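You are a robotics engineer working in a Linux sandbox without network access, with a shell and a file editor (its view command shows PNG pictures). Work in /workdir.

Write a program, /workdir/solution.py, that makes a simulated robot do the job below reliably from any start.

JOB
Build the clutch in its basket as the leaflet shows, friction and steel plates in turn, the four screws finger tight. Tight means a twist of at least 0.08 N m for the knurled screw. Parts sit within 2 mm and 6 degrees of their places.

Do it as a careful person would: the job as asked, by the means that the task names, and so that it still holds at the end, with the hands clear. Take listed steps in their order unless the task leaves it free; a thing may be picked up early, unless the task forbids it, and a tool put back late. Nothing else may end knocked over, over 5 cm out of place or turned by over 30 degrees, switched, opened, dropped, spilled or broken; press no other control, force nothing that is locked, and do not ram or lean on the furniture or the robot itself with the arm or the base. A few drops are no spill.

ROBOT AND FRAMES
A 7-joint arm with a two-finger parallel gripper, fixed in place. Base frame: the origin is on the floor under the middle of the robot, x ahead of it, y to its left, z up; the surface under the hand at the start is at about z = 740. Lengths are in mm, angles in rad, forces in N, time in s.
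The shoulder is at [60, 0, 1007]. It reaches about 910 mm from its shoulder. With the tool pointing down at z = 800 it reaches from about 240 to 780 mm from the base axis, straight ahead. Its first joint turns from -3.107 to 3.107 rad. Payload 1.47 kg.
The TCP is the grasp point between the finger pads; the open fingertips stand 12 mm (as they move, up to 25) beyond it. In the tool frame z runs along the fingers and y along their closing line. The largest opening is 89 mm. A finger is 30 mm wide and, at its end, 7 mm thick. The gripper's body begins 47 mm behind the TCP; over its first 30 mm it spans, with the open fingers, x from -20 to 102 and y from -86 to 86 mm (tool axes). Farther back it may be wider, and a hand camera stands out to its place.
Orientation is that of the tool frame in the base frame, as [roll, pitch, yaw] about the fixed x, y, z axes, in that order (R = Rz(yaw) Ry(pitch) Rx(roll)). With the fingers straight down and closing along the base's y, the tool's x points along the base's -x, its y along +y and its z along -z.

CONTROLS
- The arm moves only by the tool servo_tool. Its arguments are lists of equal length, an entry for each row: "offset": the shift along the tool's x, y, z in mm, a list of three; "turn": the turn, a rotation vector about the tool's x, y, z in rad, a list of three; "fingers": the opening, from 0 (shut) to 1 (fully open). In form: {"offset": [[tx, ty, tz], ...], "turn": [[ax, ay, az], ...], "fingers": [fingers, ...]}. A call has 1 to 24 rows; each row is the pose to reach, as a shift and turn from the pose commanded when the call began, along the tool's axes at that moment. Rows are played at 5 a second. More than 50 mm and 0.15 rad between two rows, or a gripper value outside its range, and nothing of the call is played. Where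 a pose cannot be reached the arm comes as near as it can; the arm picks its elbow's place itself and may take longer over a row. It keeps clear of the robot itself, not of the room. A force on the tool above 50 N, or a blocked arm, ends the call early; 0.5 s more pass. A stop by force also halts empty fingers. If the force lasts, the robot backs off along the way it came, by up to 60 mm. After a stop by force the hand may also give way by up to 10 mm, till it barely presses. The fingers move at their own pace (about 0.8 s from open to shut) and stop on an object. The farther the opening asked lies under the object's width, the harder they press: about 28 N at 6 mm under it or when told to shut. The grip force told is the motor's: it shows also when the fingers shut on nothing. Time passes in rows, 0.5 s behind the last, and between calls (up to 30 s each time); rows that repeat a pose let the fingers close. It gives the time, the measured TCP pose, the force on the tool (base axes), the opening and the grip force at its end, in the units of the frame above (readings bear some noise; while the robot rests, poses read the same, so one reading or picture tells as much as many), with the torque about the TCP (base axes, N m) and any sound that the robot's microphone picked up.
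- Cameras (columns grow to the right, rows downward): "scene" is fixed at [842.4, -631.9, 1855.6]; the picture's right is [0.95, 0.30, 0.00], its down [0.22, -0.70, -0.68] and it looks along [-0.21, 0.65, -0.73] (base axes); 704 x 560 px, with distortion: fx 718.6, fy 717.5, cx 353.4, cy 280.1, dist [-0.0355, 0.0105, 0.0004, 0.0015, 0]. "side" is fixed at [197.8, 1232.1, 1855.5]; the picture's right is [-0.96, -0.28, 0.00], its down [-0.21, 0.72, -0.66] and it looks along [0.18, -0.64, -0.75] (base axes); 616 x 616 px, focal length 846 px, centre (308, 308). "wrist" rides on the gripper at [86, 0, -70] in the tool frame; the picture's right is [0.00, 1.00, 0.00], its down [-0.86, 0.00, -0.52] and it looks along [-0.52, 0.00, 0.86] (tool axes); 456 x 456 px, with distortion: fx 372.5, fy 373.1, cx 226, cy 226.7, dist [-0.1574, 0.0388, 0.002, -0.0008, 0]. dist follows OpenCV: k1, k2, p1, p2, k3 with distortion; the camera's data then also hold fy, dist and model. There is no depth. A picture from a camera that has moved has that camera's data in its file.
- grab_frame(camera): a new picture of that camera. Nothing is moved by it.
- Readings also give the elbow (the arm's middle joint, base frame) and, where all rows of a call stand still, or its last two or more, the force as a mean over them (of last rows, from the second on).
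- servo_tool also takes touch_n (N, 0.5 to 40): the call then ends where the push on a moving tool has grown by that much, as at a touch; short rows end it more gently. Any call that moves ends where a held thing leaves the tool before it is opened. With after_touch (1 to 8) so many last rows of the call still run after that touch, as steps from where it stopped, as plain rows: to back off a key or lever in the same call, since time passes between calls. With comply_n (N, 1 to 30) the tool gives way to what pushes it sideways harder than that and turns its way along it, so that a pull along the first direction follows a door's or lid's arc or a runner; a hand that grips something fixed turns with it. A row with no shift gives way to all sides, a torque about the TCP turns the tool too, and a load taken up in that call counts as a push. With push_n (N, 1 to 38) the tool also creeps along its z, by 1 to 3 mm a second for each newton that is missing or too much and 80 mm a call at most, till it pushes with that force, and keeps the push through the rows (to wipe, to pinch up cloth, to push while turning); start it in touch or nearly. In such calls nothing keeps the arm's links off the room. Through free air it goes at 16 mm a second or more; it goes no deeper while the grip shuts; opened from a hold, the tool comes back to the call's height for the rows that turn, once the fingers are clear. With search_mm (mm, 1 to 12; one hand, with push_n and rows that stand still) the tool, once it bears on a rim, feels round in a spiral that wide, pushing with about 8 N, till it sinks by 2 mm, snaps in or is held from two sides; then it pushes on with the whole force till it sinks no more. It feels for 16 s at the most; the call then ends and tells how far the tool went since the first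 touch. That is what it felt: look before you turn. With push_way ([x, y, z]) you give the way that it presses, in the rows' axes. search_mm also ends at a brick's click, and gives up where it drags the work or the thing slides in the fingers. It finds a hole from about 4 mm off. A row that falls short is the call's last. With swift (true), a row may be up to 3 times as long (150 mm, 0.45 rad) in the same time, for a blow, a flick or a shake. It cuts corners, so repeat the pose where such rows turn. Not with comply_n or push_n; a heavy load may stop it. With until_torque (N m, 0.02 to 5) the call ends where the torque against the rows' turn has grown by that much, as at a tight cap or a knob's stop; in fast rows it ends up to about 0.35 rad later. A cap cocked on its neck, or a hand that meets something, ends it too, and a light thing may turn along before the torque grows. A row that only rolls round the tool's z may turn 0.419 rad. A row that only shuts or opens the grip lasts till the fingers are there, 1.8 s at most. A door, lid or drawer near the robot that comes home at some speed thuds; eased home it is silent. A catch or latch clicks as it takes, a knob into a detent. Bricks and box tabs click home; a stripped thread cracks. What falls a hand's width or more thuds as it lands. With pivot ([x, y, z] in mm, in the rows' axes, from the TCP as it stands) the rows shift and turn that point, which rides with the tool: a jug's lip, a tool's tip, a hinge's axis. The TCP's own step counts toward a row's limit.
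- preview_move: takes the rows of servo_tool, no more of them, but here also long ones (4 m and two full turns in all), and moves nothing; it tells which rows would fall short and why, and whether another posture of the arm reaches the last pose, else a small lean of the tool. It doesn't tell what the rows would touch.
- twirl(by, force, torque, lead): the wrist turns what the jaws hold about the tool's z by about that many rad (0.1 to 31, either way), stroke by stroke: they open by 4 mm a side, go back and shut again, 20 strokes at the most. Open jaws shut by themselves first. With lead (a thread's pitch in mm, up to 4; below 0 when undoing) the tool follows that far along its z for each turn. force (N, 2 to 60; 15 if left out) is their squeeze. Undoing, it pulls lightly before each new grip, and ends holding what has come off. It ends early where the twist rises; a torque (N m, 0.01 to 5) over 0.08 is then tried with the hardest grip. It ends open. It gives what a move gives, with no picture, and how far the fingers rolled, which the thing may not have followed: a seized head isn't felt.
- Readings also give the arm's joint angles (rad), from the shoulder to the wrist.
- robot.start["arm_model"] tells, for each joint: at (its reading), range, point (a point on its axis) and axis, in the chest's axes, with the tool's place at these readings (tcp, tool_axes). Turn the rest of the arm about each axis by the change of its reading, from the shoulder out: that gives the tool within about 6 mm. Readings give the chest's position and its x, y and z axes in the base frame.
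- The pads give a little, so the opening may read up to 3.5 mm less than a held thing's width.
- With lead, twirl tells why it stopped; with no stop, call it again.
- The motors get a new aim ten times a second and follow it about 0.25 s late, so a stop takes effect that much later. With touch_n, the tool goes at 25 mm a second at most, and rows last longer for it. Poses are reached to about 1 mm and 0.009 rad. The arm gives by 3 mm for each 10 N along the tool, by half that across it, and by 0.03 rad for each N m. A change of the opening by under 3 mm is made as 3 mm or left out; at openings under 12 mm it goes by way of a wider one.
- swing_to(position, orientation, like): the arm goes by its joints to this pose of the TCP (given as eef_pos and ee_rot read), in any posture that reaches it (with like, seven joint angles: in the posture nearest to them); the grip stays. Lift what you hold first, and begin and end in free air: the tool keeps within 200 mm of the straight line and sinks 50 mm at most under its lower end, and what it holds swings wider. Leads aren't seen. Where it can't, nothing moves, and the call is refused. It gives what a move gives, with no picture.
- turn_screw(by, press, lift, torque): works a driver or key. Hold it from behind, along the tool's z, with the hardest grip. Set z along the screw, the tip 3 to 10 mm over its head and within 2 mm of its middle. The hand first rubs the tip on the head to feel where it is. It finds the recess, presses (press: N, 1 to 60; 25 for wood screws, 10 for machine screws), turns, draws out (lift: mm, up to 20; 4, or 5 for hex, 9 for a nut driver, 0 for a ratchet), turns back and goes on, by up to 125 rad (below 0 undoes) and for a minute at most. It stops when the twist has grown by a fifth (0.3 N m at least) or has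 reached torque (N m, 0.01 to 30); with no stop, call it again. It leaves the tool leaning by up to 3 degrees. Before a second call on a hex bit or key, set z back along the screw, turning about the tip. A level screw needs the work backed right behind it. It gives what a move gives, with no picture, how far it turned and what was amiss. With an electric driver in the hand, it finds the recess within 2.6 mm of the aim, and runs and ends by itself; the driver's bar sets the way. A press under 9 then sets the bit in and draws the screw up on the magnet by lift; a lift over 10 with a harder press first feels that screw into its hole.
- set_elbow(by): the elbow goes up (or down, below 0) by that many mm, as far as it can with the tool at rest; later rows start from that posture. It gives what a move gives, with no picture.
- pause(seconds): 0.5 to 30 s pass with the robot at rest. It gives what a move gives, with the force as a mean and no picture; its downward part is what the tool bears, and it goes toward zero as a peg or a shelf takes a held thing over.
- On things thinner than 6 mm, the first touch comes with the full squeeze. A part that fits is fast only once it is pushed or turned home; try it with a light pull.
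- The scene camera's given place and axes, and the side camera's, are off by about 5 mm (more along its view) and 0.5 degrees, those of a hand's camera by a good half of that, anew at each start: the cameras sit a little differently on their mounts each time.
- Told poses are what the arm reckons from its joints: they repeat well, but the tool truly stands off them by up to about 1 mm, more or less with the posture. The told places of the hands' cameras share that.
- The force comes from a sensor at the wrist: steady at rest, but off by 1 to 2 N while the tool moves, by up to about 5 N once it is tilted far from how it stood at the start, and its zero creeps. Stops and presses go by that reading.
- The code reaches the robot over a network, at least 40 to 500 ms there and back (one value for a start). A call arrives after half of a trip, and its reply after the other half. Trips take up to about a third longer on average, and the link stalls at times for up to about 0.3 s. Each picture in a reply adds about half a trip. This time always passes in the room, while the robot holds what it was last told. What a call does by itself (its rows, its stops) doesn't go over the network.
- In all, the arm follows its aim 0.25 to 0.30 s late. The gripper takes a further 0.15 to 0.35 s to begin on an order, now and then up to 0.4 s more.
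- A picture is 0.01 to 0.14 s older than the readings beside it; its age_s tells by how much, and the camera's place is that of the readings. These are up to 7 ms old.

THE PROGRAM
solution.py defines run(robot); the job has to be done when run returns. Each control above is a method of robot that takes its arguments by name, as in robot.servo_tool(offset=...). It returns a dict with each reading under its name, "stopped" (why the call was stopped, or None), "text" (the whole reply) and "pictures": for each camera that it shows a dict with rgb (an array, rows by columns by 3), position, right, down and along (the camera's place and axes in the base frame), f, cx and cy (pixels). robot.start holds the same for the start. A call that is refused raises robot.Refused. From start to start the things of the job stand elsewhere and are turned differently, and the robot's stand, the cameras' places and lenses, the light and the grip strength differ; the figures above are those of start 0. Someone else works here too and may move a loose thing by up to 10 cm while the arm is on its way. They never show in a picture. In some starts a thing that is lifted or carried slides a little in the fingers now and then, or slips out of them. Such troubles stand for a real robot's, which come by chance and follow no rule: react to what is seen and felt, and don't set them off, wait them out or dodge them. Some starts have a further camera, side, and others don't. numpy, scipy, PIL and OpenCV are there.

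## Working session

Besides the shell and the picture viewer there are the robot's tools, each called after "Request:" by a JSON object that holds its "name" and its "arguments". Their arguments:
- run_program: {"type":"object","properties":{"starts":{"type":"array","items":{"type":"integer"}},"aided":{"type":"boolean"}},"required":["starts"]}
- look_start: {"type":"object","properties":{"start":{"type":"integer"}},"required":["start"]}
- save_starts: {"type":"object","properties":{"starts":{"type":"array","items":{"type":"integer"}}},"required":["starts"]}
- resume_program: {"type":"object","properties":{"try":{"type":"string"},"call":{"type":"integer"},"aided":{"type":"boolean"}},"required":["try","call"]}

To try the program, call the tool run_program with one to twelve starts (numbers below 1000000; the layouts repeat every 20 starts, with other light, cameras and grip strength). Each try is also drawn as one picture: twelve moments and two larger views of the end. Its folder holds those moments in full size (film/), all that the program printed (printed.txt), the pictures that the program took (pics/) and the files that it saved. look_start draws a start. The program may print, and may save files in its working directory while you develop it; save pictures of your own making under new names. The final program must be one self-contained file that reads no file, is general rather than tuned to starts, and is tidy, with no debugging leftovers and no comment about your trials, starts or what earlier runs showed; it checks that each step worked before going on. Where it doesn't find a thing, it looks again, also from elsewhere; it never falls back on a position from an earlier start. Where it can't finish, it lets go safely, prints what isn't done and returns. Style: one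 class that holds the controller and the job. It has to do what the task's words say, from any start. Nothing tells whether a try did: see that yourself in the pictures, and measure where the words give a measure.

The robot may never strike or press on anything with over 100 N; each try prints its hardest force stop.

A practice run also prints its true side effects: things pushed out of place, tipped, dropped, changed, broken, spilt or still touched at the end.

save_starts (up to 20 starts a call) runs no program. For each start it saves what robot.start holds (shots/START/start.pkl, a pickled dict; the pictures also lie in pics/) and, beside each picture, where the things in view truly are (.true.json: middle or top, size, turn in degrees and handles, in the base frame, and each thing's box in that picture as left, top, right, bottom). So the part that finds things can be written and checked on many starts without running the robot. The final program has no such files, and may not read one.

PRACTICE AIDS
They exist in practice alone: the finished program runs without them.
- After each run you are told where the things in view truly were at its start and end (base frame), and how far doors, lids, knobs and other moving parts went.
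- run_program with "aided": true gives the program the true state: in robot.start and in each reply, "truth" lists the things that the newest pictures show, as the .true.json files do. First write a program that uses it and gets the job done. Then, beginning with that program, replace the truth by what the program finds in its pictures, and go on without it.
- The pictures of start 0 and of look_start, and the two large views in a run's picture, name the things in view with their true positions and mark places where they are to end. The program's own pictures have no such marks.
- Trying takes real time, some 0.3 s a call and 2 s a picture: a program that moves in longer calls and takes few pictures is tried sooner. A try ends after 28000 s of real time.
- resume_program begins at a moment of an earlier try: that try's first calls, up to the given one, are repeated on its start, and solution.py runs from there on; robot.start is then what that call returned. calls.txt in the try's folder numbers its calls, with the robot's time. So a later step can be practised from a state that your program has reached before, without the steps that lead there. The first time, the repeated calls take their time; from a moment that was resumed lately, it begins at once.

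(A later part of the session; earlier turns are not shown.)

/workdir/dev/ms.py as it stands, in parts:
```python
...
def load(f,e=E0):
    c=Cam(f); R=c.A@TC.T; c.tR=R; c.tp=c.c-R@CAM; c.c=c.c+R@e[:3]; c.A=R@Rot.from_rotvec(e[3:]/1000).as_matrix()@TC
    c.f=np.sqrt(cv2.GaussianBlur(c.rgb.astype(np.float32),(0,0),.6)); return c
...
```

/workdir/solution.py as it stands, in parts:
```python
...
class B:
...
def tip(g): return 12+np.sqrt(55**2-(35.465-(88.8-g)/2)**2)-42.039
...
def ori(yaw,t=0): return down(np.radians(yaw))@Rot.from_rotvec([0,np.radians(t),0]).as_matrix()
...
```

```bash
cd /workdir; cat dev/ms.py; cat dev/m2.py; cat dev/show.py; cat dev/e1.py
```

```text
import sys,glob; sys.path.insert(0,'/workdir/dev')
from cam import *
from base import *
from scipy.optimize import least_squares
np.set_printoptions(precision=2,suppress=True,linewidth=160)
TC=np.column_stack([CR,CD,CA]); E0=np.array([0.4,1.95,1.21,-0.53,0.06,8.98])
def load(f,e=E0):
    c=Cam(f); R=c.A@TC.T; c.tR=R; c.tp=c.c-R@CAM; c.c=c.c+R@e[:3]; c.A=R@Rot.from_rotvec(e[3:]/1000).as_matrix()@TC
    c.f=np.sqrt(cv2.GaussianBlur(c.rgb.astype(np.float32),(0,0),.6)); return c
def ortho(c,o,w,res,yaw=0,grid=5):
    ex=np.array([np.cos(yaw),np.sin(yaw),0]); ey=np.array([np.sin(yaw),-np.cos(yaw),0])
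    im=c.plane(o,ex,ey,w,w,res).copy(); n=im.shape[0]
    for k in np.arange(-int(w/2/grid),int(w/2/grid)+1):
        for l in np.arange(-int(w/2/grid),int(w/2/grid)+1):
            i=int(round((k*grid+w/2)/res-.5)); j=int(round((l*grid+w/2)/res-.5))
            if 0<=i<n-1 and 0<=j<n-1: im[j:j+2,i:i+2]=(0,255,0) if k and l else (0,0,255)
    return im
def arc(r,z,a0=0,a1=360,n=48):
    a=np.radians(a0+(np.arange(n)+.5)/n*(a1-a0)); return np.column_stack([r*np.cos(a),r*np.sin(a),np.full(n,z),-np.sin(a),np.cos(a),0*a])
def seg(p,q,n=3):
    p=np.array(p,float);q=np.array(q,float); f=(np.arange(n)+1)/(n+1); return np.column_stack([p+f[:,None]*(q-p),np.tile(unit(q-p),(n,1))])
def rz(a): return Rot.from_rotvec([0,0,np.radians(a)]).as_matrix()
def put(E,o=(0,0,0),a=0):
    R=rz(a); return np.column_stack([E[:,:3]@R.T+o,E[:,3:]@R.T])
def rep(E,n): return np.vstack([put(E,a=360/n*i) for i in range(n)])
def find(c,E,k):
    u=c.proj(E[:,:3]); t=c.proj(E[:,:3]+.1*E[:,3:])-u; t/=np.linalg.norm(t,axis=1,keepdims=True); n=t[:,::-1]*[1,-1]
    s=np.arange(-k-1,k+1.01,.5); pr=0
    for w in(-1,0,1):
        q=(u[:,None]+s[None,:,None]*n[:,None]+w*t[:,None]).astype(np.float32); pr=pr+cv2.remap(c.f,q[...,0],q[...,1],cv2.INTER_CUBIC)/3
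    g=np.linalg.norm(pr[:,2:]-pr[:,:-2],axis=2); s=s[1:-1]
    pk=(g[:,1:-1]>g[:,:-2])&(g[:,1:-1]>=g[:,2:]); sc=np.where(pk,g[:,1:-1]*np.exp(-.5*(s[1:-1]/k)**2),0); i=sc.argmax(1)+1; r=np.arange(len(u))
    a,b,cc=g[r,i-1],g[r,i],g[r,i+1]; d=s[i]+.5*.5*(a-cc)/np.minimum(a-2*b+cc,-1e-6)
    ok=(sc.max(1)>.25)&(u>4).all(1)&(u<450).all(1)
    return u+np.where(ok,d,0)[:,None]*n,n,ok*np.minimum(b,1.5)
def fit(cs,mod,x,ks=(4,3,2,2,1.5,1.5)):
    names=list(x); v=np.array([x[k] for k in names],float); v0=v.copy()
    for k in ks:
        ob=[find(c,mod(dict(zip(names,v))),k) for c in cs]
        def res(v):
            E=mod(dict(zip(names,v))); return np.r_[np.concatenate([((c.proj(E[:,:3])-u)*n).sum(1)*np.sqrt(w) for c,(u,n,w) in zip(cs,ob)]),(v-v0)*.03]
        v=least_squares(res,v,loss='cauchy',f_scale=.4,max_nfev=8).x
    x=dict(zip(names,v)); print({k:round(float(a),2) for k,a in x.items()},'med',np.median(np.abs(res(v)[res(v)!=0])).round(2)); return x
def draw(cs,E,sc=2,nc=2,crop=None):
    out=[]
    for c in cs:
        im=cv2.resize(c.rgb,None,fx=sc,fy=sc,interpolation=cv2.INTER_CUBIC); U=(c.proj(E[:,:3])+.5)*sc-.5
        for u in U: cv2.circle(im,(int(u[0]*8),int(u[1]*8)),8,(0,255,0),-1,cv2.LINE_AA,3)
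        if crop: im=cv2.getRectSubPix(im,(crop*sc,crop*sc),tuple(map(float,(U.min(0)+U.max(0))/2)))
        out.append(im)
    tile(out,nc)
def tile(out,nc,name='o'):
    while len(out)%nc: out.append(out[0]*0)
    cv2.imwrite('/workdir/v/%s.png'%name,np.vstack([np.hstack(out[i:i+nc]) for i in range(0,len(out),nc)])[...,::-1])
import sys,glob; sys.path.insert(0,'dev')
from cam import *
from base import *
from scipy.optimize import least_squares
np.set_printoptions(precision=2,suppress=True,linewidth=160)
fs=sorted(glob.glob('runs/006_start0/cal*.pkl'))+sorted(glob.glob('runs/004_start0/basket*.pkl'))
cs=[Cam(f) for f in fs]
def model(g):
    x,y,yaw,r,zf,zs=g; a=yaw+np.arange(6)*np.pi/3
    return np.vstack([np.column_stack([x+r*np.cos(a),y+r*np.sin(a),np.full(6,zf)]),[x,y,zs]])
def blob(c,X,rad):
    im=c.plane(X,[1,0,0],[0,1,0],16,16,.2).astype(np.float32).mean(2)
    t=np.zeros((45,45),np.float32); yy,xx=np.mgrid[:45,:45]-22; rr=np.hypot(xx,yy)*.2; t=np.clip((rr-rad)/.4+.5,0,1).astype(np.float32)
    s=cv2.matchTemplate(im,t,cv2.TM_CCOEFF_NORMED); j,i=np.unravel_index(s.argmax(),s.shape)
    if not(0<i<s.shape[1]-1 and 0<j<s.shape[0]-1): return None
    pk=lambda a,b,c:.5*(a-c)/(a-2*b+c)
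    d=np.array([i+pk(*s[j,i-1:i+2])+22.5,j+pk(*s[j-1:j+2,i])+22.5])*.2-8
    return (c.proj(X+[*d,0]) if s.max()>.85 else None)
TC=np.column_stack([CR,CD,CA])
for mode in ['cam','eef']:
    base=[(c.c.copy(),c.A.copy()) if mode=='cam' else (c.P['p']+c.P['R']@CAM,c.P['R']@TC) for c in [Cam(f) for f in fs]]
    def setc(e):
        for c,(c0,A0) in zip(cs,base): c.c=c0+A0@TC.T@e[:3]; c.A=A0@TC.T@Rot.from_rotvec(e[3:]/1000).as_matrix()@TC
    x=np.r_[587,362.6,np.radians(15.3),42,785,806,np.zeros(6)]
    for it in range(5):
        setc(x[6:]); M=model(x[:6])
        obs=[(i,k,blob(c,M[k],3.6 if k<6 else 4)) for i,c in enumerate(cs) for k in range(7)]; obs=[o for o in obs if o[2] is not None]
        def res(x):
            setc(x[6:]); M=model(x[:6]); return np.r_[np.concatenate([cs[i].proj(M[k])-uv for i,k,uv in obs]),x[6:9]/30,x[9:]/50]
        x=least_squares(res,x,loss='soft_l1').x; r=res(x)[:-6].reshape(-1,2)
    print(mode,len(obs),x[:2],np.degrees(x[2]),x[3:6],x[6:],'rms',np.sqrt((r**2).mean()))
    for i in range(len(cs)):
        m=[o[0]==i for o in obs]; print('  ',fs[i][-16:],sum(m),r[m].mean(0),r[m].std(0))
import sys,pickle,cv2,numpy as np
def load(f):
    return pickle.load(open(f,'rb'))['rgb'][...,::-1] if f.endswith('pkl') else cv2.imread(f)
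if __name__=='__main__':
    sc=float(sys.argv[1]); nc=int(sys.argv[2]); ims=[cv2.resize(load(f),None,fx=sc,fy=sc,interpolation=cv2.INTER_CUBIC if sc>=1 else cv2.INTER_AREA) for f in sys.argv[3:]]
    h=max(i.shape[0] for i in ims); w=max(i.shape[1] for i in ims); nr=-(-len(ims)//nc)
    W=np.zeros((h*nr,w*nc,3),np.uint8)
    for k,i in enumerate(ims): W[k//nc*h:k//nc*h+i.shape[0],k%nc*w:k%nc*w+i.shape[1]]=i
    cv2.imwrite('/workdir/v/o.png',W)
def run(robot):
    b=C(robot); X,Y=586.8,361.75; b.g=.3
    def views(name,t,dist,ye,z=900):
        for y,e in ye:
            d=np.array([np.cos(np.radians(y)),np.sin(np.radians(y)),0])
            al=-d*np.cos(np.radians(e))+[0,0,-np.sin(np.radians(e))]
            p,R=look_pose(t,al,dist,np.cross([0,0,-1],d))
            b.move([b.p[0],b.p[1],max(z,b.p[2])]); b.move([p[0],p[1],z],R); o=b.move(p,R); b.pic('%s_%d_%d'%(name,y,e))
    b.move(b.p+[0,0,20],g=1)
    views('asm',[X,Y,820],170,[(45,70)],920)
    R=ori(48.35,24); h,w=corner_hold(24,4,22); h=np.array([-6,0,19.]); print((R@([[-13,0,24.0]]-h).T).T); P=[806.7,216.8,772.5]
    b.grip(36); hov(b,P,R,h,850); at(b,P,R,h,15);b.pic('pp0'); at(b,P,R,h,0,touch_n=3,step=2); b.say('pp0'); b.grip(12,2); b.say('pp'); at(b,P,R,h,60); b.still(); b.say('up'); b.pic('pp1')
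    b.move(b.p+[-60,0,60]); R=ori(44.6,24); hov(b,[X,Y,0],R,h,900); at(b,[X,Y,865],R,h); b.pic('pp2'); at(b,[X,Y,820],R,h,touch_n=5,step=2); b.say('pp down'); print(b.p+R@h); b.grip(30); b.move(b.p+[0,0,50],R,g=1)
    views('top',[X,Y,820],170,[(45,85),(-45,55)],920)
    views('scr',[366,211,751],140,[(-60,80),(-60,50),(120,55),(-100,30)])
    views('scr2',[542,82,751],140,[(10,80),(-80,50),(100,40)])
    views('spr',[449,346,755],150,[(-45,85),(-45,45),(130,55)])
    views('spl',[524,297,749],150,[(-45,75),(-140,55),(130,65)])
    views('blk',[620,215,767],260,[(-45,85),(-45,50),(130,55)],960)
    views('str',[420,370,750],260,[(-45,85),(135,50)],960)
    views('bas',[X,Y,760],200,[(170,35),(-100,35)],960)
```

View /workdir/start0/pics/000_scene.png

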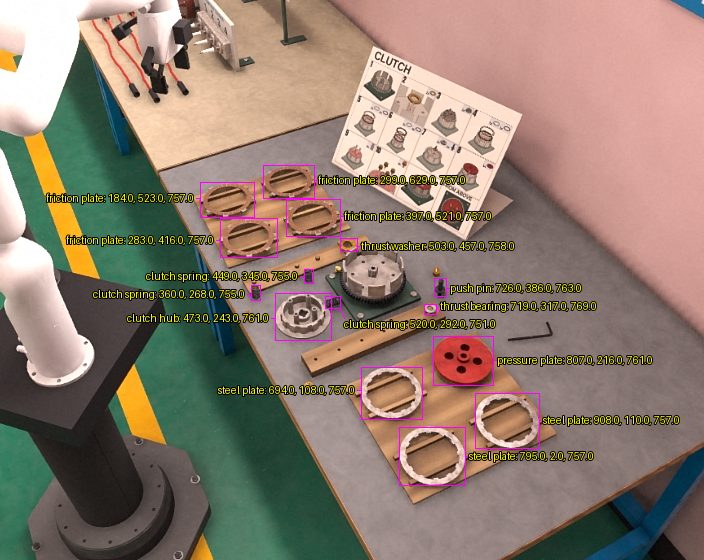

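```bash
cd /workdir; ls runs/011_start0 runs/004_start0 runs/006_start0 | head -150; cat shots/0/pics/*scene*.true.json | head -c 5000; ls shots/0 shots/0/pics
```

```text
runs/004_start0:
basket_-45_45.pkl
basket_-45_60.pkl
basket_-45_90.pkl
basket_45_45.pkl
basket_45_60.pkl
basket_45_90.pkl
bear_20_120.pkl
bear_20_90.pkl
calls.txt
film
film.png
fric_45_55.pkl
fric_45_90.pkl
hub_-45_40.pkl
hub_-45_60.pkl
hub_-45_90.pkl
hub_45_40.pkl
hub_45_60.pkl
hub_45_90.pkl
l00.pkl
l01.pkl
l02.pkl
l03.pkl
l10.pkl
l11.pkl
l12.pkl
l13.pkl
l20.pkl
l21.pkl
l22.pkl
l23.pkl
pics
pin_20_120.pkl
pin_20_90.pkl
press_15_105.pkl
press_15_90.pkl
printed.txt
solution.py
steel_10_62.pkl
steel_10_90.pkl
washer_45_55.pkl
washer_45_90.pkl

runs/006_start0:
cal0.pkl
cal1.pkl
cal2.pkl
cal3.pkl
cal4.pkl
cal5.pkl
cal6.pkl
calls.txt
film
film.png
fing0.pkl
fing10.pkl
fing100.pkl
fing20.pkl
fing40.pkl
fing60.pkl
fing80.pkl
g0.pkl
g1.pkl
g2.pkl
g3.pkl
pics
printed.txt
solution.py

runs/011_start0:
asm_45_70.pkl
bas_-100_35.pkl
bas_170_35.pkl
blk_-45_50.pkl
blk_-45_85.pkl
blk_130_55.pkl
calls.txt
film
film.png
pics
pp0.pkl
pp1.pkl
pp2.pkl
printed.txt
scr2_-80_50.pkl
scr2_100_40.pkl
scr2_10_80.pkl
scr_-100_30.pkl
scr_-60_50.pkl
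scr_-60_80.pkl
scr_120_55.pkl
solution.py
spl_-140_55.pkl
spl_-45_75.pkl
spl_130_65.pkl
spr_-45_45.pkl
spr_-45_85.pkl
spr_130_55.pkl
str_-45_85.pkl
str_135_50.pkl
top_-45_55.pkl
top_45_85.pkl
{"time_s": 0.0, "things": [{"name": "thrust washer", "centre": [503.0, 457.0, 758.0], "size": [38.0, 38.0, 3.0], "yaw": -45.0, "tilt": 0, "foot_top_z": [757.0, 760.0], "box": [340, 238, 357, 251]}, {"name": "clutch hub", "centre": [473.0, 243.0, 761.0], "size": [112.0, 112.0, 42.0], "yaw": -142.0, "tilt": 0, "foot_top_z": [740.0, 782.0], "box": [275, 293, 331, 340]}, {"name": "friction plate", "centre": [184.0, 523.0, 757.0], "size": [125.0, 125.0, 3.0], "yaw": -25.0, "tilt": 0, "foot_top_z": [756.0, 759.0], "box": [200, 182, 254, 217]}, {"name": "steel plate", "centre": [694.0, 108.0, 757.0], "size": [113.0, 113.0, 2.0], "yaw": -46.0, "tilt": 0, "foot_top_z": [756.0, 758.0], "box": [361, 367, 422, 419]}, {"name": "friction plate", "centre": [283.0, 416.0, 757.0], "size": [125.0, 125.0, 3.0], "yaw": -21.0, "tilt": 0, "foot_top_z": [756.0, 759.0], "box": [220, 218, 277, 257]}, {"name": "steel plate", "centre": [795.0, 2.0, 757.0], "size": [113.0, 113.0, 2.0], "yaw": -39.0, "tilt": 0, "foot_top_z": [756.0, 758.0], "box": [399, 427, 465, 485]}, {"name": "friction plate", "centre": [299.0, 629.0, 757.0], "size": [125.0, 125.0, 3.0], "yaw": -17.0, "tilt": 0, "foot_top_z": [756.0, 759.0], "box": [263, 165, 314, 198]}, {"name": "steel plate", "centre": [908.0, 110.0, 757.0], "size": [113.0, 113.0, 2.0], "yaw": -32.0, "tilt": 0, "foot_top_z": [756.0, 758.0], "box": [475, 393, 539, 448]}, {"name": "friction plate", "centre": [397.0, 521.0, 757.0], "size": [125.0, 125.0, 3.0], "yaw": -13.0, "tilt": 0, "foot_top_z": [756.0, 759.0], "box": [286, 199, 340, 236]}, {"name": "push pin", "centre": [726.0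, 386.0, 763.0], "size": [22.0, 22.0, 46.0], "yaw": -107.0, "tilt": 0, "foot_top_z": [740.0, 786.0], "box": [434, 278, 446, 296]}, {"name": "thrust bearing", "centre": [719.0, 317.0, 769.0], "size": [24.0, 24.0, 5.0], "yaw": -45.0, "tilt": 0, "foot_top_z": [767.0, 772.0], "box": [424, 304, 436, 314]}, {"name": "pressure plate", "centre": [807.0, 216.0, 761.0], "size": [113.0, 113.0, 30.0], "yaw": -41.0, "tilt": 0, "foot_top_z": [746.0, 776.0], "box": [433, 336, 493, 385]}, {"name": "clutch spring", "centre": [449.0, 345.0, 755.0], "size": [17.0, 17.0, 30.0], "yaw": 54.0, "tilt": 0, "foot_top_z": [740.0, 770.0], "box": [304, 269, 313, 283]}, {"name": "clutch spring", "centre": [562.0, 434.0, 765.0], "size": [17.0, 17.0, 30.0], "yaw": 96.0, "tilt": 0, "foot_top_z": [750.0, 780.0]}, {"name": "clutch spring", "centre": [520.0, 292.0, 751.0], "size": [17.0, 17.0, 30.0], "yaw": 139.0, "tilt": 81, "foot_top_z": [738.0, 763.0], "box": [325, 296, 340, 308]}, {"name": "clutch spring", "centre": [360.0, 268.0, 755.0], "size": [17.0, 17.0, 30.0], "yaw": 86.0, "tilt": 0, "foot_top_z": [740.0, 770.0], "box": [251, 285, 260, 300]}]}shots/0:
pics
start.pkl

shots/0/pics:
000_scene.json
000_scene.png
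000_scene.true.json
000_side.json
000_side.png
000_side.true.json
000_wrist.json
000_wrist.png
000_wrist.true.json
```

```bash
cd /workdir; cat > dev/t1.py <<'E'
import pickle,json,glob,numpy as np
np.set_printoptions(precision=0,suppress=True,linewidth=200)
for s in range(20):
    st=pickle.load(open(f'shots/{s}/start.pkl','rb')); T={}
    for f in glob.glob(f'shots/{s}/pics/*.true.json'):
        for t in json.load(open(f))['things']: T[(t['name'],tuple(t['centre']))]=t
    P=st['pictures']['scene']; c=np.array(P['position']); a=np.array(P['along']); h=c+a*(740-c[2])/a[2]
    g=lambda n:[np.array(k[1][:2]) for k in T if k[0]==n]
    print(s,'eef',np.array(st['eef_pos']),'hit',h[:2],'fr',np.mean(g('friction plate'),0) if g('friction plate') else None,'st',np.mean(g('steel plate'),0) if g('steel plate') else None,'w',g('thrust washer'),'b',g('thrust bearing'),'hub',g('clutch hub'),list(st['pictures']))
print(st.keys()); print(st['arm_model'])
E
python3 dev/t1.py
```

```text
0 eef [ 119.  490. 1096.] hit [528. 368.] fr [291. 522.] st [799.  73.] w [array([503., 457.])] b [array([719., 317.])] hub [array([473., 243.])] ['scene', 'wrist', 'side']
1 eef [  75.  389. 1111.] hit [445. 296.] fr [254. 397.] st [709. -50.] w [array([467., 351.])] b [array([662., 188.])] hub [array([428., 120.])] ['scene', 'wrist', 'side']
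2 eef [ 475.  244. 1078.] hit [456. 278.] fr [179. 490.] st [638. -28.] w [array([397., 422.])] b [array([611., 248.])] hub [array([366., 215.])] ['scene', 'wrist', 'side']
3 eef [ 391.  -25. 1073.] hit [581. 316.] fr [303. 512.] st [774.   8.] w [array([503., 458.])] b [array([794., 373.])] hub [array([463., 222.])] ['scene', 'wrist', 'side']
4 eef [ 366.  388. 1089.] hit [433. 297.] fr [255. 550.] st [717.  92.] w [array([467., 493.])] b [array([674., 349.])] hub [array([441., 284.])] ['scene', 'wrist', 'side']
5 eef [ 396.  239. 1117.] hit [542. 195.] fr [320. 432.] st [778. -60.] w [array([544., 366.])] b [array([741., 192.])] hub [array([478.,  92.])] ['scene', 'wrist', 'side']
6 eef [ 112.  343. 1115.] hit [381. 425.] fr [147. 602.] st [593. 109.] w [array([364., 517.])] b [array([547., 364.])] hub [array([296., 280.])] ['scene', 'wrist', 'side']
7 eef [ 391.   25. 1067.] hit [540. 196.] fr [339. 414.] st [778. -60.] w [array([538., 351.])] b [array([741., 192.])] hub [array([485., 146.])] ['scene', 'wrist', 'side']
8 eef [ 378.   99. 1072.] hit [513. 258.] fr [285. 534.] st [794.  83.] w [array([503., 458.])] b [array([706., 298.])] hub [array([462., 230.])] ['scene', 'wrist', 'side']
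9 eef [ 410.  329. 1087.] hit [406. 284.] fr [185. 495.] st [637.  11.] w [array([396., 422.])] b [array([600., 263.])] hub [array([366., 193.])] ['scene', 'wrist', 'side']
10 eef [  22.  368. 1109.] hit [427. 328.] fr [176. 497.] st [635. -10.] w [array([397., 422.])] b [array([600., 263.])] hub [array([368., 210.])] ['scene', 'wrist', 'side']
11 eef [ 359.  313. 1103.] hit [441. 338.] fr [226. 590.] st [711. 101.] w [array([432., 528.])] b [array([678., 377.])] hub [array([395., 305.])] ['scene', 'wrist', 'side']
12 eef [ 365.  143. 1103.] hit [378. 356.] fr [204. 534.] st [678.  17.] w [array([432., 458.])] b [array([649., 328.])] hub [array([384., 239.])] ['scene', 'wrist', 'side']
13 eef [-163.  482. 1098.] hit [182. 526.] fr [-58. 469.] st [604. 481.] w [array([132., 579.])] b [array([388., 610.])] hub [array([274., 406.])] ['scene', 'wrist', 'side']
14 eef [ 363.  391. 1111.] hit [506. 241.] fr [299. 428.] st [804. -54.] w [array([538., 351.])] b [array([733., 171.])] hub [array([498., 130.])] ['scene', 'wrist', 'side']
15 eef [ 370.  128. 1098.] hit [391. 347.] fr [238. 447.] st [703. -35.] w [array([432., 387.])] b [array([651., 201.])] hub [array([404., 157.])] ['scene', 'wrist', 'side']
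16 eef [ 472.   39. 1068.] hit [419. 374.] fr [250. 494.] st [710.   8.] w [array([467., 422.])] b [array([670., 263.])] hub [array([450., 194.])] ['scene', 'wrist', 'side']
17 eef [ 225.  338. 1018.] hit [470. 219.] fr [256. 497.] st [715.  -6.] w [array([467., 422.])] b [array([670., 263.])] hub [array([453., 197.])] ['scene', 'wrist', 'side']
18 eef [ 244.  344. 1054.] hit [351. 331.] fr [217. 447.] st [690. -19.] w [array([432., 387.])] b [array([623., 204.])] hub [array([385., 168.])] ['scene', 'wrist', 'side']
19 eef [ 101.  427. 1044.] hit [490. 324.] fr [241. 512.] st [768.  44.] w [array([467., 422.])] b [array([674., 253.])] hub [array([422., 223.])] ['scene', 'wrist', 'side']
dict_keys(['stopped', 'text', 'clock', 'eef_pos', 'ee_rot', 'wrist_force', 'ft_torque', 'finger_gap', 'grasp_force', 'joint angles', 'elbow', 'chest position', 'chest axes', 'pictures', 'arm_model'])
{'at': [1.4659, -0.17191, 0.00785, 2.00329, 0.0014, 1.30987, -1.66766], 'range': [[-3.05433, 3.05433], [-2.02458, 2.05949], [-3.05433, 3.05433], [-0.05236, 3.15905], [-3.05433, 3.05433], [-1.65806, 3.10669], [-3.05433, 3.05433]], 'point': [[60.0, 0.0, 0.0], [60.0, 0.0, 0.0], [54.8, -49.9, 288.7], [59.8, 1.6, 297.7], [93.8, 350.9, 284.3], [93.8, 350.9, 284.3], [101.2, 426.5, 187.3]], 'axis': [[0.0, 0.0, 1.0], [-0.9945, 0.1047, 0.0], [-0.0179, -0.1702, 0.9852], [-0.9953, 0.0969, -0.0014], [0.094, 0.9617, -0.2577], [-0.9953, 0.0973, 0.0], [0.0, 0.0003, -1.0]], 'slides': [False, False, False, False, False, False, False], 'tcp': [101.2, 426.6, 37.5], 'tool_axes': [[-1.0, 0.0005, 0.0], [0.0005, 1.0, 0.0003], [0.0, 0.0003, -1.0]]}
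```

```bash
cd /workdir; head -40 runs/011_start0/calls.txt | cut -c1-150; head -12 runs/011_start0/printed.txt | cut -c1-200; python3 dev/show.py 1.1 3 runs/011_start0/{top_45_85,top_-45_55,scr_-60_80,scr_-60_50,asm_45_70,pp2}.pkl
```

```text
1 3.0 s servo_tool
2 3.2 s preview_move
3 4.8 s servo_tool
4 7.6 s servo_tool
5 9.8 s servo_tool
6 10.8 s servo_tool
7 13.7 s servo_tool
8 14.8 s pause
9 15.9 s servo_tool
10 16.9 s servo_tool
11 17.9 s servo_tool
12 19.3 s servo_tool
13 20.5 s servo_tool
14 21.9 s servo_tool
15 23.5 s servo_tool
16 25.5 s servo_tool
17 26.5 s servo_tool
18 29.5 s servo_tool
19 31.5 s servo_tool
20 34.0 s servo_tool
21 35.0 s servo_tool
22 35.1 s grab_frame
23 36.7 s servo_tool
24 38.7 s servo_tool
25 39.8 s servo_tool
26 39.8 s grab_frame
27 43.0 s servo_tool
28 43.8 s servo_tool
29 45.3 s servo_tool
30 46.4 s servo_tool
31 46.5 s grab_frame
32 47.9 s servo_tool
33 48.7 s servo_tool
34 50.9 s servo_tool
35 52.1 s servo_tool
36 53.8 s servo_tool
37 55.1 s servo_tool
38 56.2 s servo_tool
39 56.3 s grab_frame
40 57.1 s servo_tool
[[-2.9  -3.26 -7.41]]
SHORT [805. 215. 850.] [806.2  216.85 852.6 ] [0.321, 1.018, -0.187, 0.955, 0.52, 0.874, -0.876]
pp0 p [805.6 215.2 794.3] F [0.0, -0.3, 3.0] T [0.0, 0.05, 0.01] gap 36.0 0.2  []
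pp p [806.3 214.8 795. ] F [-1.1, -0.2, 4.0] T [-0.09, 0.08, 0.04] gap 24.0 27.7  ['mean force: [-0.73, -0.23, 4.01]']
SHORT [805. 215. 852.] [804.4  214.95 849.  ] [0.311, 1.021, -0.171, 0.953, 0.497, 0.883, -0.866]
up p [804.5 215.2 849.3] F [0.1, 0.1, -1.2] T [-0.03, 0.05, 0.01] gap 24.0 28.2  ['mean force: [0.12, 0.09, -1.11]']
pp down p [585.1 361.  848.4] F [-1.1, -0.8, 0.7] T [-0.03, 0.04, 0.01] gap 24.0 28.2 stopped in row 22: the force on the tool changed by as much  []
[586.7  362.53 828.6 ]
SHORT [364. 199. 801.] [363.8  201.45 896.7 ] [1.869, -2.023, -1.234, 2.691, -1.501, 1.632, -3.06]
SHORT [364. 201. 900.] [363.4  202.45 896.9 ] [1.873, -2.021, -1.234, 2.691, -1.503, 1.63, -3.056]
SHORT [512.  77. 900.] [363.5  202.45 898.1 ] [1.883, -2.011, -1.227, 2.686, -1.496, 1.634, -3.061]
SHORT [512.  77. 793.] [363.2  202.85 897.9 ] [1.894, -2.009, -1.222, 2.684, -1.497, 1.642, -3.056]
```

View /workdir/v/o.png

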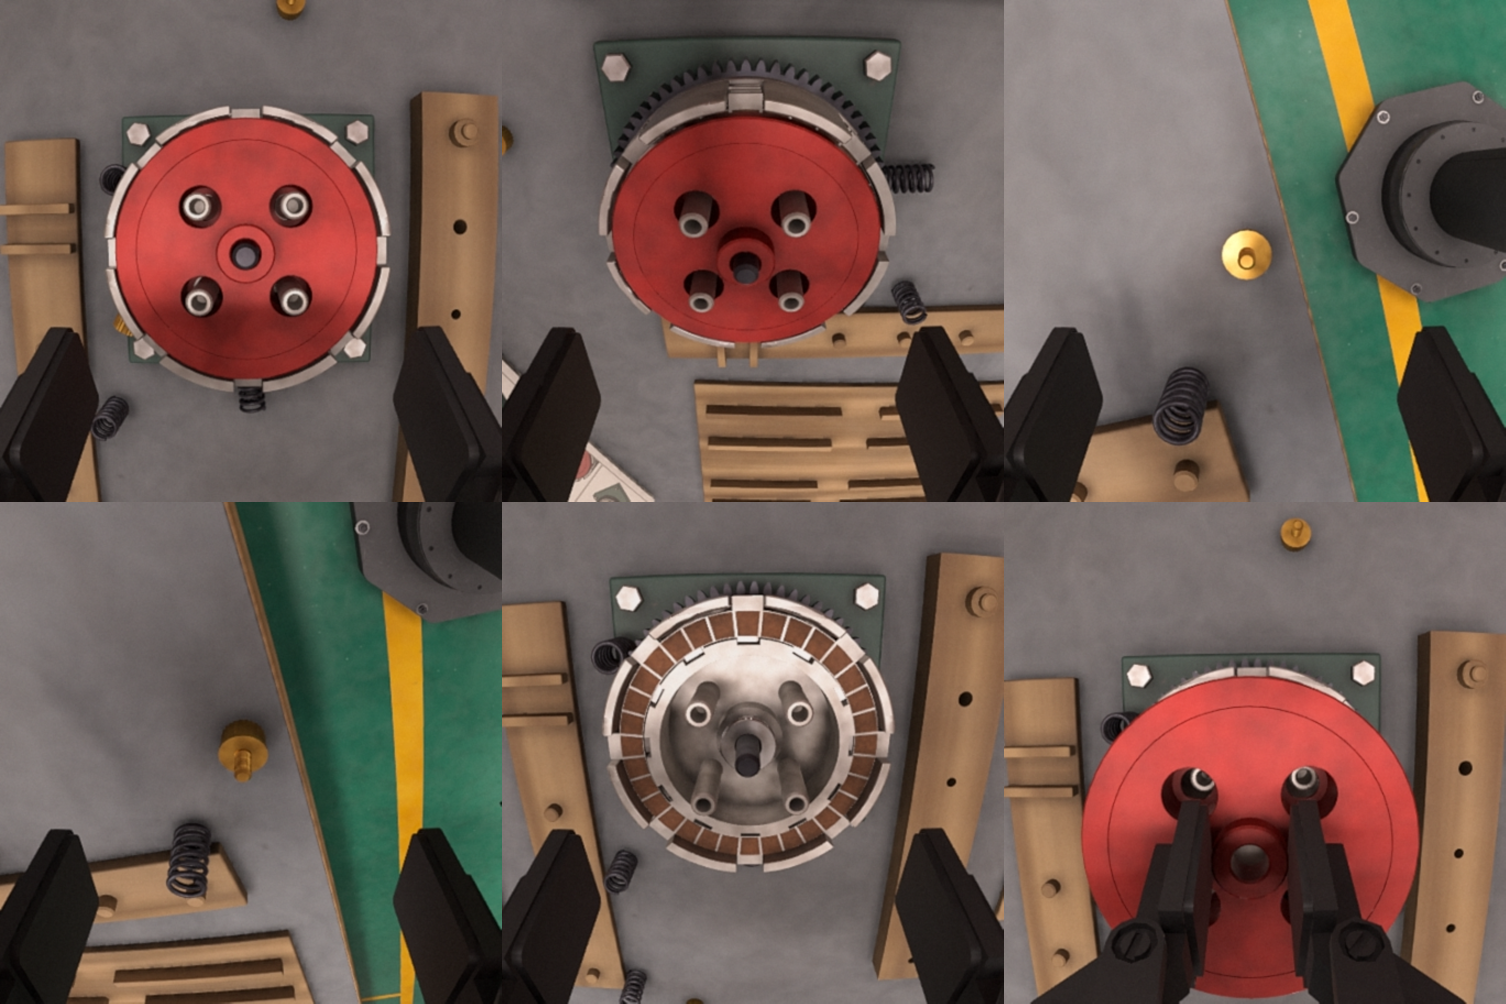

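```bash
mkdir -p /workdir/src; cd /workdir; cat > src/a_head.py <<'E'
"""Builds a multi-plate clutch in its basket, guided by the wrist camera and the force sensor."""
from types import SimpleNamespace as Thing

import cv2
import numpy as np
from scipy.optimize import least_squares
from scipy.spatial.transform import Rotation

rad = np.radians
UP = np.array([0.0, 0.0, 1.0])
FULL_GAP = 88.8
SHOULDER = np.array([60.0, 0.0, 1007.0])
CAMERA_AT = np.array([86.0, 0.0, -70.0])
CAMERA_AXES = np.array([[0.0, -0.8554, -0.518], [1.0, 0.0, 0.0], [0.0, -0.518, 0.8554]])


# ---------------------------------------------------------------- geometry

def unit(v):
    v = np.asarray(v, float)
    return v / np.maximum(np.linalg.norm(v, axis=-1, keepdims=True), 1e-12)


def wrap(angle, period=2 * np.pi):
    return (angle + period / 2) % period - period / 2


def heading(yaw):
    return np.array([np.cos(yaw), np.sin(yaw), 0.0])


def about_z(angle):
    c, s = np.cos(angle), np.sin(angle)
    return np.array([[c, -s, 0.0], [s, c, 0.0], [0.0, 0.0, 1.0]])


def turned(vector):
    return cv2.Rodrigues(np.asarray(vector, float))[0]


def turn_between(a, b):
    """Rotation vector, in the axes of a, that leads from orientation a to b."""
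    return Rotation.from_matrix(a.T @ b).as_rotvec()


def tool_axes(yaw, tilt):
    """Tool with a level closing line, its camera side towards yaw and raised by tilt."""
    c, s = np.cos(tilt), np.sin(tilt)
    return about_z(yaw) @ np.array([[c, 0.0, s], [0.0, -1.0, 0.0], [s, 0.0, -c]])


def yaw_and_tilt(axes):
    yaw = np.arctan2(axes[0, 1], -axes[1, 1])
    return yaw, np.arctan2(axes[2, 0], -axes[2, 2])


def bearing(point):
    return np.arctan2(point[1] - SHOULDER[1], point[0] - SHOULDER[0])


def reach(point):
    return np.hypot(point[0] - SHOULDER[0], point[1] - SHOULDER[1])


def tip_length(gap):
    """How far the fingertips stand beyond the TCP at an opening."""
    return np.sqrt(55.0 ** 2 - (gap / 2 - 8.935) ** 2) - 30.04

E
cat > dev/ctl.py <<'E'
import pickle,time
np.set_printoptions(precision=2,suppress=True,linewidth=170)
class Ctl:
    def __init__(self, robot):
        self.robot = robot; self.bias=np.zeros(3); self.note(robot.start); self.opening=self.gap/FULL_GAP; self.log=[]
    def note(self, reply):
        self.reply = reply
        self.told = np.array(reply['eef_pos'], float)
        self.p = self.told + self.bias
        self.axes = Rotation.from_euler('xyz', reply['ee_rot']).as_matrix()
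        self.gap = reply['finger_gap']; self.joints=np.array(reply['joint angles'],float)
        return reply
    def say(s,tag):
        o=s.reply; print(tag,'p',s.p.round(1),'yt',np.degrees(yaw_and_tilt(s.axes)).round(1),'F',o['wrist_force'],'T',o['ft_torque'],'gap',o['finger_gap'],o['grasp_force'],(o['stopped'] or '')[:200],[l[:200] for l in o['text'].split('\n') if l.split(':')[0] not in ('clock','eef_pos','ee_rot','wrist_force','ft_torque','finger_gap','grasp_force','joint angles','elbow','chest position','chest axes','mean force') and not l.startswith(('joints allow','stop'))])
    def play(self, poses, **options):
        while poses:
            count=24 if len(poses)<=24 and all(np.linalg.norm(turn_between(self.axes,a))<2.6 for _,a in poses) else 16
            rows, poses = poses[:count], poses[count:]
            self.note(self.robot.servo_tool(offset=[(self.axes.T@(p-self.p)).tolist() for p,_ in rows],
                turn=[turn_between(self.axes,a).tolist() for _,a in rows], fingers=[float(self.opening)]*len(rows), **options))
            self.log.append((self.p,self.axes,self.joints))
            if self.reply['stopped']: return False
        return True
    def line(self,p,axes=None,step=40,settle=1,**options):
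        axes=self.axes if axes is None else axes; p=np.array(p,float); w=turn_between(self.axes,axes)
        n=int(max(1,np.ceil(np.linalg.norm(p-self.p)/step),np.ceil(np.linalg.norm(w)/.12)))
        return self.play([(self.p+(p-self.p)*f,self.axes@turned(w*f)) for f in np.arange(1,n+1)/n]+[(p,axes)]*settle,**options)
    def polar(self,p,yaw,tilt): return np.array([bearing(p),reach(p),p[2],wrap(yaw-bearing(p)),tilt])
    def travel(self,p,yaw,tilt,safe=920,settle=1):
        a=self.polar(self.p,*yaw_and_tilt(self.axes)); b=self.polar(p,yaw,tilt)
        if abs(a[3])>2.6 and a[3]*self.joints[6]>0: a[3]-=np.sign(a[3])*2*np.pi
        a1,b1=a.copy(),b.copy(); a1[2]=max(a[2],safe); b1[2]=max(b[2],safe); way=[a,a1]
        if abs(a[3]-b[3])>.35:
            for w in (a1,b1):
                w=w.copy(); w[1]=min(w[1],660); w[4]=np.clip(w[4],-.2,.55); way.append(w)
        way+=[b1,b]; poses=[]
        for u,v in zip(way,way[1:]):
            d=v-u; n=int(np.ceil(max(np.linalg.norm([d[0]*max(u[1],v[1]),d[1],d[2]])/42,np.hypot(d[0]+d[3],d[4])/.125)-1e-3))
            for f in np.arange(1,n+1)/max(n,1):
                w=u+d*f; poses.append((SHOULDER*[1,1,0]+w[1]*heading(w[0])+w[2]*UP,tool_axes(w[0]+w[3],w[4])))
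        ok=self.play(poses+[(np.array(p,float),tool_axes(yaw,tilt))]*settle)
        if np.linalg.norm(self.p-p)>3: print('SHORT',np.round(p),self.p,self.joints)
        return ok
    def grip(s,gap,n=1):
        s.opening=float(np.clip(gap/FULL_GAP,0,1)); return s.note(s.robot.servo_tool(offset=[[0,0,0]]*n,turn=[[0,0,0]]*n,fingers=[s.opening]*n))
    def still(s,n=2,**kw):
        return s.note(s.robot.servo_tool(offset=[[0,0,0]]*n,turn=[[0,0,0]]*n,fingers=[s.opening]*n,**kw))
    def pic(s,name,cam='wrist'):
        o=s.robot.grab_frame(camera=cam); P=o['pictures'][cam]
        pickle.dump(dict(P,truth=o.get('truth'),p=s.p,R=s.axes,gap=s.gap,q=s.joints),open(name+'.pkl','wb')); return o
E
cat > dev/e2.py <<'E'
def run(robot):
    b=Ctl(robot); T={}; t0=time.time()
    def add(o):
        tr=o.get('truth') or []
        if isinstance(tr,dict): tr=tr['things']
        for t in tr:
            for k in list(T):
                if k[0]==t['name'] and np.linalg.norm(np.array(k[1])-t['centre'])<6: del T[k]
            T[(t['name'],tuple(t['centre']))]=t
    add(robot.start)
    def above(name,X,z,yaw,tilt=rad(31.2)):
        R=tool_axes(yaw,tilt); b.travel(np.array([X[0],X[1],z])-R@CAMERA_AT,yaw,tilt); add(b.pic(name))
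    P=robot.start['pictures']['scene']; c=np.array(P['position']); a=np.array(P['along']); h=c+a*(740-c[2])/a[2]
    above('over',h+60*heading(bearing(h)),1270,bearing(h))
    g=lambda n:[np.array(k[1]) for k in T if k[0]==n]
    w=g('thrust washer')[0]; A=rad(90 if w[0]<200 else 45); d=heading(A); l=heading(A+np.pi/2); B=w-8*d-127*l
    k=0
    for dep,lats in ((-170,(360,180,0,-180,-360)),(30,(-360,-180,0,180,360))):
        for la in lats:
            X=B+dep*d+la*l; above('grid%d'%k,X,1080,A); k+=1
    def hover(name,X,rel,up=125,tilt=0):
        yaw=bearing(X)+rad(rel); R=tool_axes(yaw,tilt); b.travel(X-R[:,2]*up,yaw,tilt,safe=880); add(b.pic(name))
    Bc=np.array([B[0],B[1],790])
    for i,(rel,up,t) in enumerate([(0,110,0),(90,100,0),(-90,100,0),(0,110,.6)]): hover('cal%d'%i,Bc,rel,up,t)
    done=[]; sg=1
    while True:
        todo=[k for k in T if k[0] in('clutch spring','knurled screw','push pin') and not any(np.linalg.norm(np.array(k[1])-x)<8 for x in done)]
        if not todo: break
        k=min(todo,key=lambda k:np.linalg.norm(np.array(k[1])-b.p)); X=np.array(k[1]); done.append(X)
        far=reach(X)>700
        for j,rel in enumerate((-40*sg,40*sg) if far else (-60*sg,60*sg)): hover('part%d_%d'%(len(done),j),X,rel,140 if far else 125,.5 if far else 0)
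        sg=-sg
    pickle.dump(dict(T=list(T.values()),log=b.log,B=B,A=A,done=done),open('all.pkl','wb'))
    print(len(done),[sum(k[0]==n for k in T) for n in('clutch spring','knurled screw')],b.reply['clock'],time.time()-t0)
E
cat src/a_head.py dev/ctl.py dev/e2.py > solution.py; python3 -c "
exec(open('solution.py').read())
print(tool_axes(.3,.2), yaw_and_tilt(tool_axes(2.3,1.2)), tip_length(88.8), tip_length(17))
import sys; sys.path.insert(0,'dev'); import base; print(base.ori(np.degrees(.3),np.degrees(.2)),base.TC,base.tip(17))"
```

```text
[[ 0.94  0.3   0.19]
 [ 0.29 -0.96  0.06]
 [ 0.2   0.   -0.98]] (np.float64(2.3), np.float64(1.2)) 11.99847969420398 24.958279745824775
[[ 0.94  0.3   0.19]
 [ 0.29 -0.96  0.06]
 [ 0.2   0.   -0.98]] [[ 0.   -0.86 -0.52]
 [ 1.    0.    0.  ]
 [ 0.   -0.52  0.86]] 24.959279745824773
```

Request:
{"name": "run_program", "arguments": {"starts": [0,1], "aided": true}}

```text
start 0: the program ran to its end; ended at 78 s after 51 calls; force stops 0; side effects: none; picture: runs/012_start0/film.png
truly, at the start (base frame, mm): thrust washer middle [503.0, 457.0, 758.0], turned -45.0 degrees; clutch hub middle [473.0, 243.0, 761.0], turned -142.0 degrees; friction plate middle [184.0, 523.0, 757.0], turned -25.0 degrees; steel plate middle [694.0, 108.0, 757.0], turned -46.0 degrees; friction plate middle [283.0, 416.0, 757.0], turned -21.0 degrees; steel plate middle [795.0, 2.0, 757.0], turned -39.0 degrees; friction plate middle [299.0, 629.0, 757.0], turned -17.0 degrees; steel plate middle [908.0, 110.0, 757.0], turned -32.0 degrees; friction plate middle [397.0, 521.0, 757.0], turned -13.0 degrees; push pin middle [726.0, 386.0, 763.0], turned -107.0 degrees; thrust bearing middle [719.0, 317.0, 769.0], turned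 -45.0 degrees; pressure plate middle [807.0, 216.0, 761.0], turned -41.0 degrees; clutch spring middle [449.0, 345.0, 755.0], turned 54.0 degrees; clutch spring middle [562.0, 434.0, 765.0], turned 96.0 degrees; clutch spring middle [520.0, 292.0, 751.0], turned 139.0 degrees; clutch spring middle [360.0, 268.0, 755.0], turned 86.0 degrees
truly, at the end (base frame, mm): thrust washer middle [503.0, 457.0, 758.0], turned -45.0 degrees; clutch hub middle [473.0, 243.0, 761.0], turned -142.0 degrees; friction plate middle [184.0, 523.0, 757.0], turned -25.0 degrees; steel plate middle [694.0, 108.0, 757.0], turned -46.0 degrees; friction plate middle [283.0, 416.0, 757.0], turned -21.0 degrees; steel plate middle [795.0, 2.0, 757.0], turned -39.0 degrees; friction plate middle [299.0, 629.0, 757.0], turned -17.0 degrees; steel plate middle [908.0, 110.0, 757.0], turned -32.0 degrees; friction plate middle [397.0, 521.0, 757.0], turned -13.0 degrees; push pin middle [726.0, 386.0, 763.0], turned -107.0 degrees; thrust bearing middle [719.0, 317.0, 769.0], turned -45.0 degrees; pressure plate middle [807.0, 216.0, 761.0], turned -41.0 degrees; clutch spring middle [449.0, 345.0, 755.0], turned 54.0 degrees; clutch spring middle [562.0, 434.0, 765.0], turned 96.0 degrees; clutch spring middle [520.0, 292.0, 751.0], turned 139.0 degrees; clutch spring middle [360.0, 268.0, 755.0], turned 86.0 degrees
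SHORT [327. 611. 976.] [405.3 542.4 976.2] [ 3.06 -0.96 -1.59  1.8  -1.44  1.1   1.02]
5 [4, 0] 77.7 63.394078731536865

start 1: the program ran to its end; ended at 79 s after 51 calls; force stops 0; side effects: none; picture: runs/012_start1/film.png
truly, at the start (base frame, mm): thrust washer middle [467.0, 351.0, 758.0], turned -45.0 degrees; clutch hub middle [428.0, 120.0, 761.0], turned -54.0 degrees; friction plate middle [147.0, 394.0, 757.0], turned -22.0 degrees; steel plate middle [604.0, -19.0, 757.0], turned -45.0 degrees; friction plate middle [250.0, 290.0, 757.0], turned -18.0 degrees; steel plate middle [707.0, -121.0, 757.0], turned -38.0 degrees; friction plate middle [257.0, 504.0, 757.0], turned -14.0 degrees; steel plate middle [817.0, -10.0, 757.0], turned -31.0 degrees; friction plate middle [361.0, 401.0, 757.0], turned -10.0 degrees; push pin middle [554.0, -113.0, 763.0], turned -59.0 degrees; thrust bearing middle [662.0, 188.0, 769.0], turned -46.0 degrees; pressure plate middle [713.0, 92.0, 761.0], turned -40.0 degrees; clutch spring middle [412.0, 243.0, 755.0], turned 151.0 degrees; clutch spring middle [345.0, 168.0, 749.0], turned 39.0 degrees; clutch spring middle [564.0, 175.0, 765.0], turned -99.0 degrees; clutch spring middle [650.0, 366.0, 755.0], turned 142.0 degrees
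truly, at the end (base frame, mm): thrust washer middle [467.0, 351.0, 758.0], turned -45.0 degrees; clutch hub middle [428.0, 120.0, 761.0], turned -54.0 degrees; friction plate middle [147.0, 394.0, 757.0], turned -22.0 degrees; steel plate middle [604.0, -19.0, 757.0], turned -45.0 degrees; friction plate middle [250.0, 290.0, 757.0], turned -18.0 degrees; steel plate middle [707.0, -121.0, 757.0], turned -38.0 degrees; friction plate middle [257.0, 504.0, 757.0], turned -14.0 degrees; steel plate middle [817.0, -10.0, 757.0], turned -31.0 degrees; friction plate middle [361.0, 401.0, 757.0], turned -10.0 degrees; push pin middle [554.0, -113.0, 763.0], turned -59.0 degrees; thrust bearing middle [662.0, 188.0, 769.0], turned -46.0 degrees; pressure plate middle [713.0, 92.0, 761.0], turned -40.0 degrees; clutch spring middle [412.0, 243.0, 755.0], turned 151.0 degrees; clutch spring middle [345.0, 168.0, 749.0], turned 39.0 degrees; clutch spring middle [564.0, 175.0, 765.0], turned -99.0 degrees; clutch spring middle [650.0, 366.0, 755.0], turned 142.0 degrees
5 [4, 0] 78.9 64.55635523796082
```

```bash
cd /workdir; ls runs
```

```text
002_start0
003_start0
004_start0
006_start0
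007_start0
008_start0
009_start0
010_start0
011_start0
012_start0
012_start1
```

```bash
cd /workdir; python3 - <<'E'
exec(open('src/a_head.py').read())
import pickle
np.set_printoptions(precision=2,suppress=True,linewidth=170)
for s in (0,1):
  for p,R,q in pickle.load(open(f'runs/012_start{s}/all.pkl','rb'))['log']:
    y,t=yaw_and_tilt(R); print(s,round(np.degrees(bearing(p))),round(reach(p)),round(p[2]),round(np.degrees(wrap(y-bearing(p)))),round(np.degrees(t)),q)
E
python3 dev/show.py .8 4 runs/012_start0/{over,grid?,cal0}.pkl
```

```text
0 38 618 1166 0 31 [ 1.01  0.09 -0.36  1.59  0.04  0.92 -0.03]
0 75 485 975 -30 31 [ 1.33 -0.21  0.05  2.41 -0.57  0.55  1.03]
0 53 426 976 -8 31 [ 1.25 -0.48 -0.32  2.66 -0.52  0.45  0.56]
0 30 438 976 15 31 [ 1.23 -0.56 -0.79  2.62 -0.48  0.46  0.02]
0 10 516 976 35 31 [ 1.52 -0.55 -1.37  2.29 -0.36  0.55 -0.45]
0 -3 637 975 49 31 [ 1.98 -0.77 -1.87  1.71 -0.42  0.81 -0.68]
0 7 783 976 37 31 [ 2.8  -1.1  -2.15  0.81 -0.57  1.05 -0.55]
0 19 688 976 25 31 [ 2.59 -0.73 -2.06  1.62 -0.58  0.67 -0.17]
0 34 632 975 11 31 [ 2.7  -0.47 -2.02  1.93 -0.59  0.51  0.18]
0 51 624 976 -6 31 [ 2.97 -0.46 -1.96  1.93 -0.88  0.61  0.7 ]
0 58 643 976 -13 31 [ 3.06 -0.96 -1.59  1.8  -1.44  1.1   1.02]
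0 34 639 901 0 0 [ 3.03 -1.12 -1.77  1.26 -1.09  1.54  0.49]
0 34 639 890 90 0 [ 3.01 -1.23 -1.65  1.27 -1.22  1.59 -1.04]
0 34 639 890 -21 0 [ 3.03 -1.13 -1.79  1.27 -1.08  1.51  0.86]
0 34 639 890 -90 0 [ 3.05 -1.04 -1.92  1.28 -0.96  1.44  2.02]
0 34 578 881 0 34 [ 2.42 -0.98 -1.69  2.16 -1.67  0.76  1.03]
0 32 545 876 -60 0 [ 2.66 -0.92 -1.76  1.8  -0.96  1.29  1.65]
0 32 544 876 60 0 [ 2.63 -1.18 -1.57  1.78 -1.19  1.49 -0.36]
0 42 520 880 60 0 [ 2.72 -1.15 -1.54  1.88 -1.16  1.48 -0.33]
0 41 520 880 -60 0 [ 2.72 -0.9  -1.7   1.9  -0.94  1.27  1.67]
0 42 402 879 -60 0 [ 2.27 -0.87 -1.38  2.35 -0.93  1.21  1.75]
0 42 403 881 60 0 [ 2.37 -1.23 -1.33  2.31 -1.15  1.5  -0.2 ]
0 41 664 888 60 0 [ 1.15  0.91 -0.78  1.13  0.61  1.33 -1.33]
0 41 663 891 -60 1 [ 1.28  1.03 -1.08  1.13  0.87  1.42  0.68]
0 34 720 886 -43 28 [ 1.39  1.14 -1.2   1.34  0.84  0.89  0.46]
0 27 719 886 44 28 [ 0.82  0.84 -0.69  1.32  1.08  1.   -1.4 ]
1 38 507 1166 0 32 [ 0.85 -0.3  -0.17  1.99 -0.08  0.9   0.06]
1 76 373 976 -31 31 [ 1.06 -0.69  0.4   2.76 -0.11  0.59  0.72]
1 48 321 976 -2 31 [ 0.94 -1.   -0.12  2.96 -0.23  0.64  0.21]
1 17 362 976 28 31 [ 0.81 -0.86 -0.65  2.8  -0.34  0.62 -0.33]
1 -2 471 975 47 31 [ 1.12 -0.61 -1.22  2.37 -0.25  0.65 -0.74]
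1 -14 616 976 58 31 [ 1.78 -0.73 -1.88  1.72 -0.28  0.88 -0.93]
1 0 740 977 46 31 [ 2.48 -0.96 -2.12  1.13 -0.45  0.97 -0.68]
1 11 626 976 34 31 [ 2.2  -0.58 -1.92  1.88 -0.37  0.61 -0.43]
1 27 546 975 18 31 [ 1.91 -0.29 -1.45  2.26 -0.23  0.41 -0.2 ]
1 46 521 976 -2 31 [ 1.68 -0.2  -0.87  2.37 -0.42  0.37  0.34]
1 65 555 977 -20 31 [ 1.77 -0.01 -0.59  2.21 -0.46  0.46  0.75]
1 27 554 900 0 0 [ 1.15  0.46 -0.79  1.78  0.37  1.06 -0.25]
1 28 554 890 90 0 [ 0.92  0.39 -0.5   1.81  0.22  0.99 -1.71]
1 27 554 890 -21 0 [ 1.2   0.5  -0.85  1.79  0.43  1.04  0.08]
1 27 553 890 -90 0 [ 1.34  0.61 -1.04  1.78  0.59  1.11  1.18]
1 27 491 881 0 34 [ 1.97 -0.02 -1.57  2.61 -0.41 -0.07  0.33]
1 19 534 889 -60 0 [ 1.25  0.52 -1.05  1.88  0.53  1.05  0.69]
1 19 533 890 60 0 [ 0.93  0.36 -0.66  1.9   0.26  0.98 -1.23]
1 35 428 880 59 0 [ 1.15 -0.02 -0.55  2.33 -0.02  0.83 -1.03]
1 34 428 880 -60 0 [ 1.05 -0.02 -0.45  2.33 -0.01  0.83  1.05]
1 30 330 874 -60 0 [ 0.94 -0.37 -0.42  2.67 -0.2   0.82  1.2 ]
1 31 332 875 60 0 [ 1.34 -0.47 -0.81  2.64 -0.43  0.88 -0.7 ]
1 -13 508 886 60 0 [ 0.78  0.45 -1.11  1.99  0.48  1.   -1.39]
1 -13 507 889 -60 0 [ 0.97  0.8  -1.45  1.96  0.86  1.21  0.47]
1 32 694 879 -60 0 [ 0.95  1.14 -1.01  0.84  0.88  1.49  0.75]
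1 32 694 880 60 0 [ 0.87  1.04 -0.73  0.87  0.62  1.41 -1.27]
```

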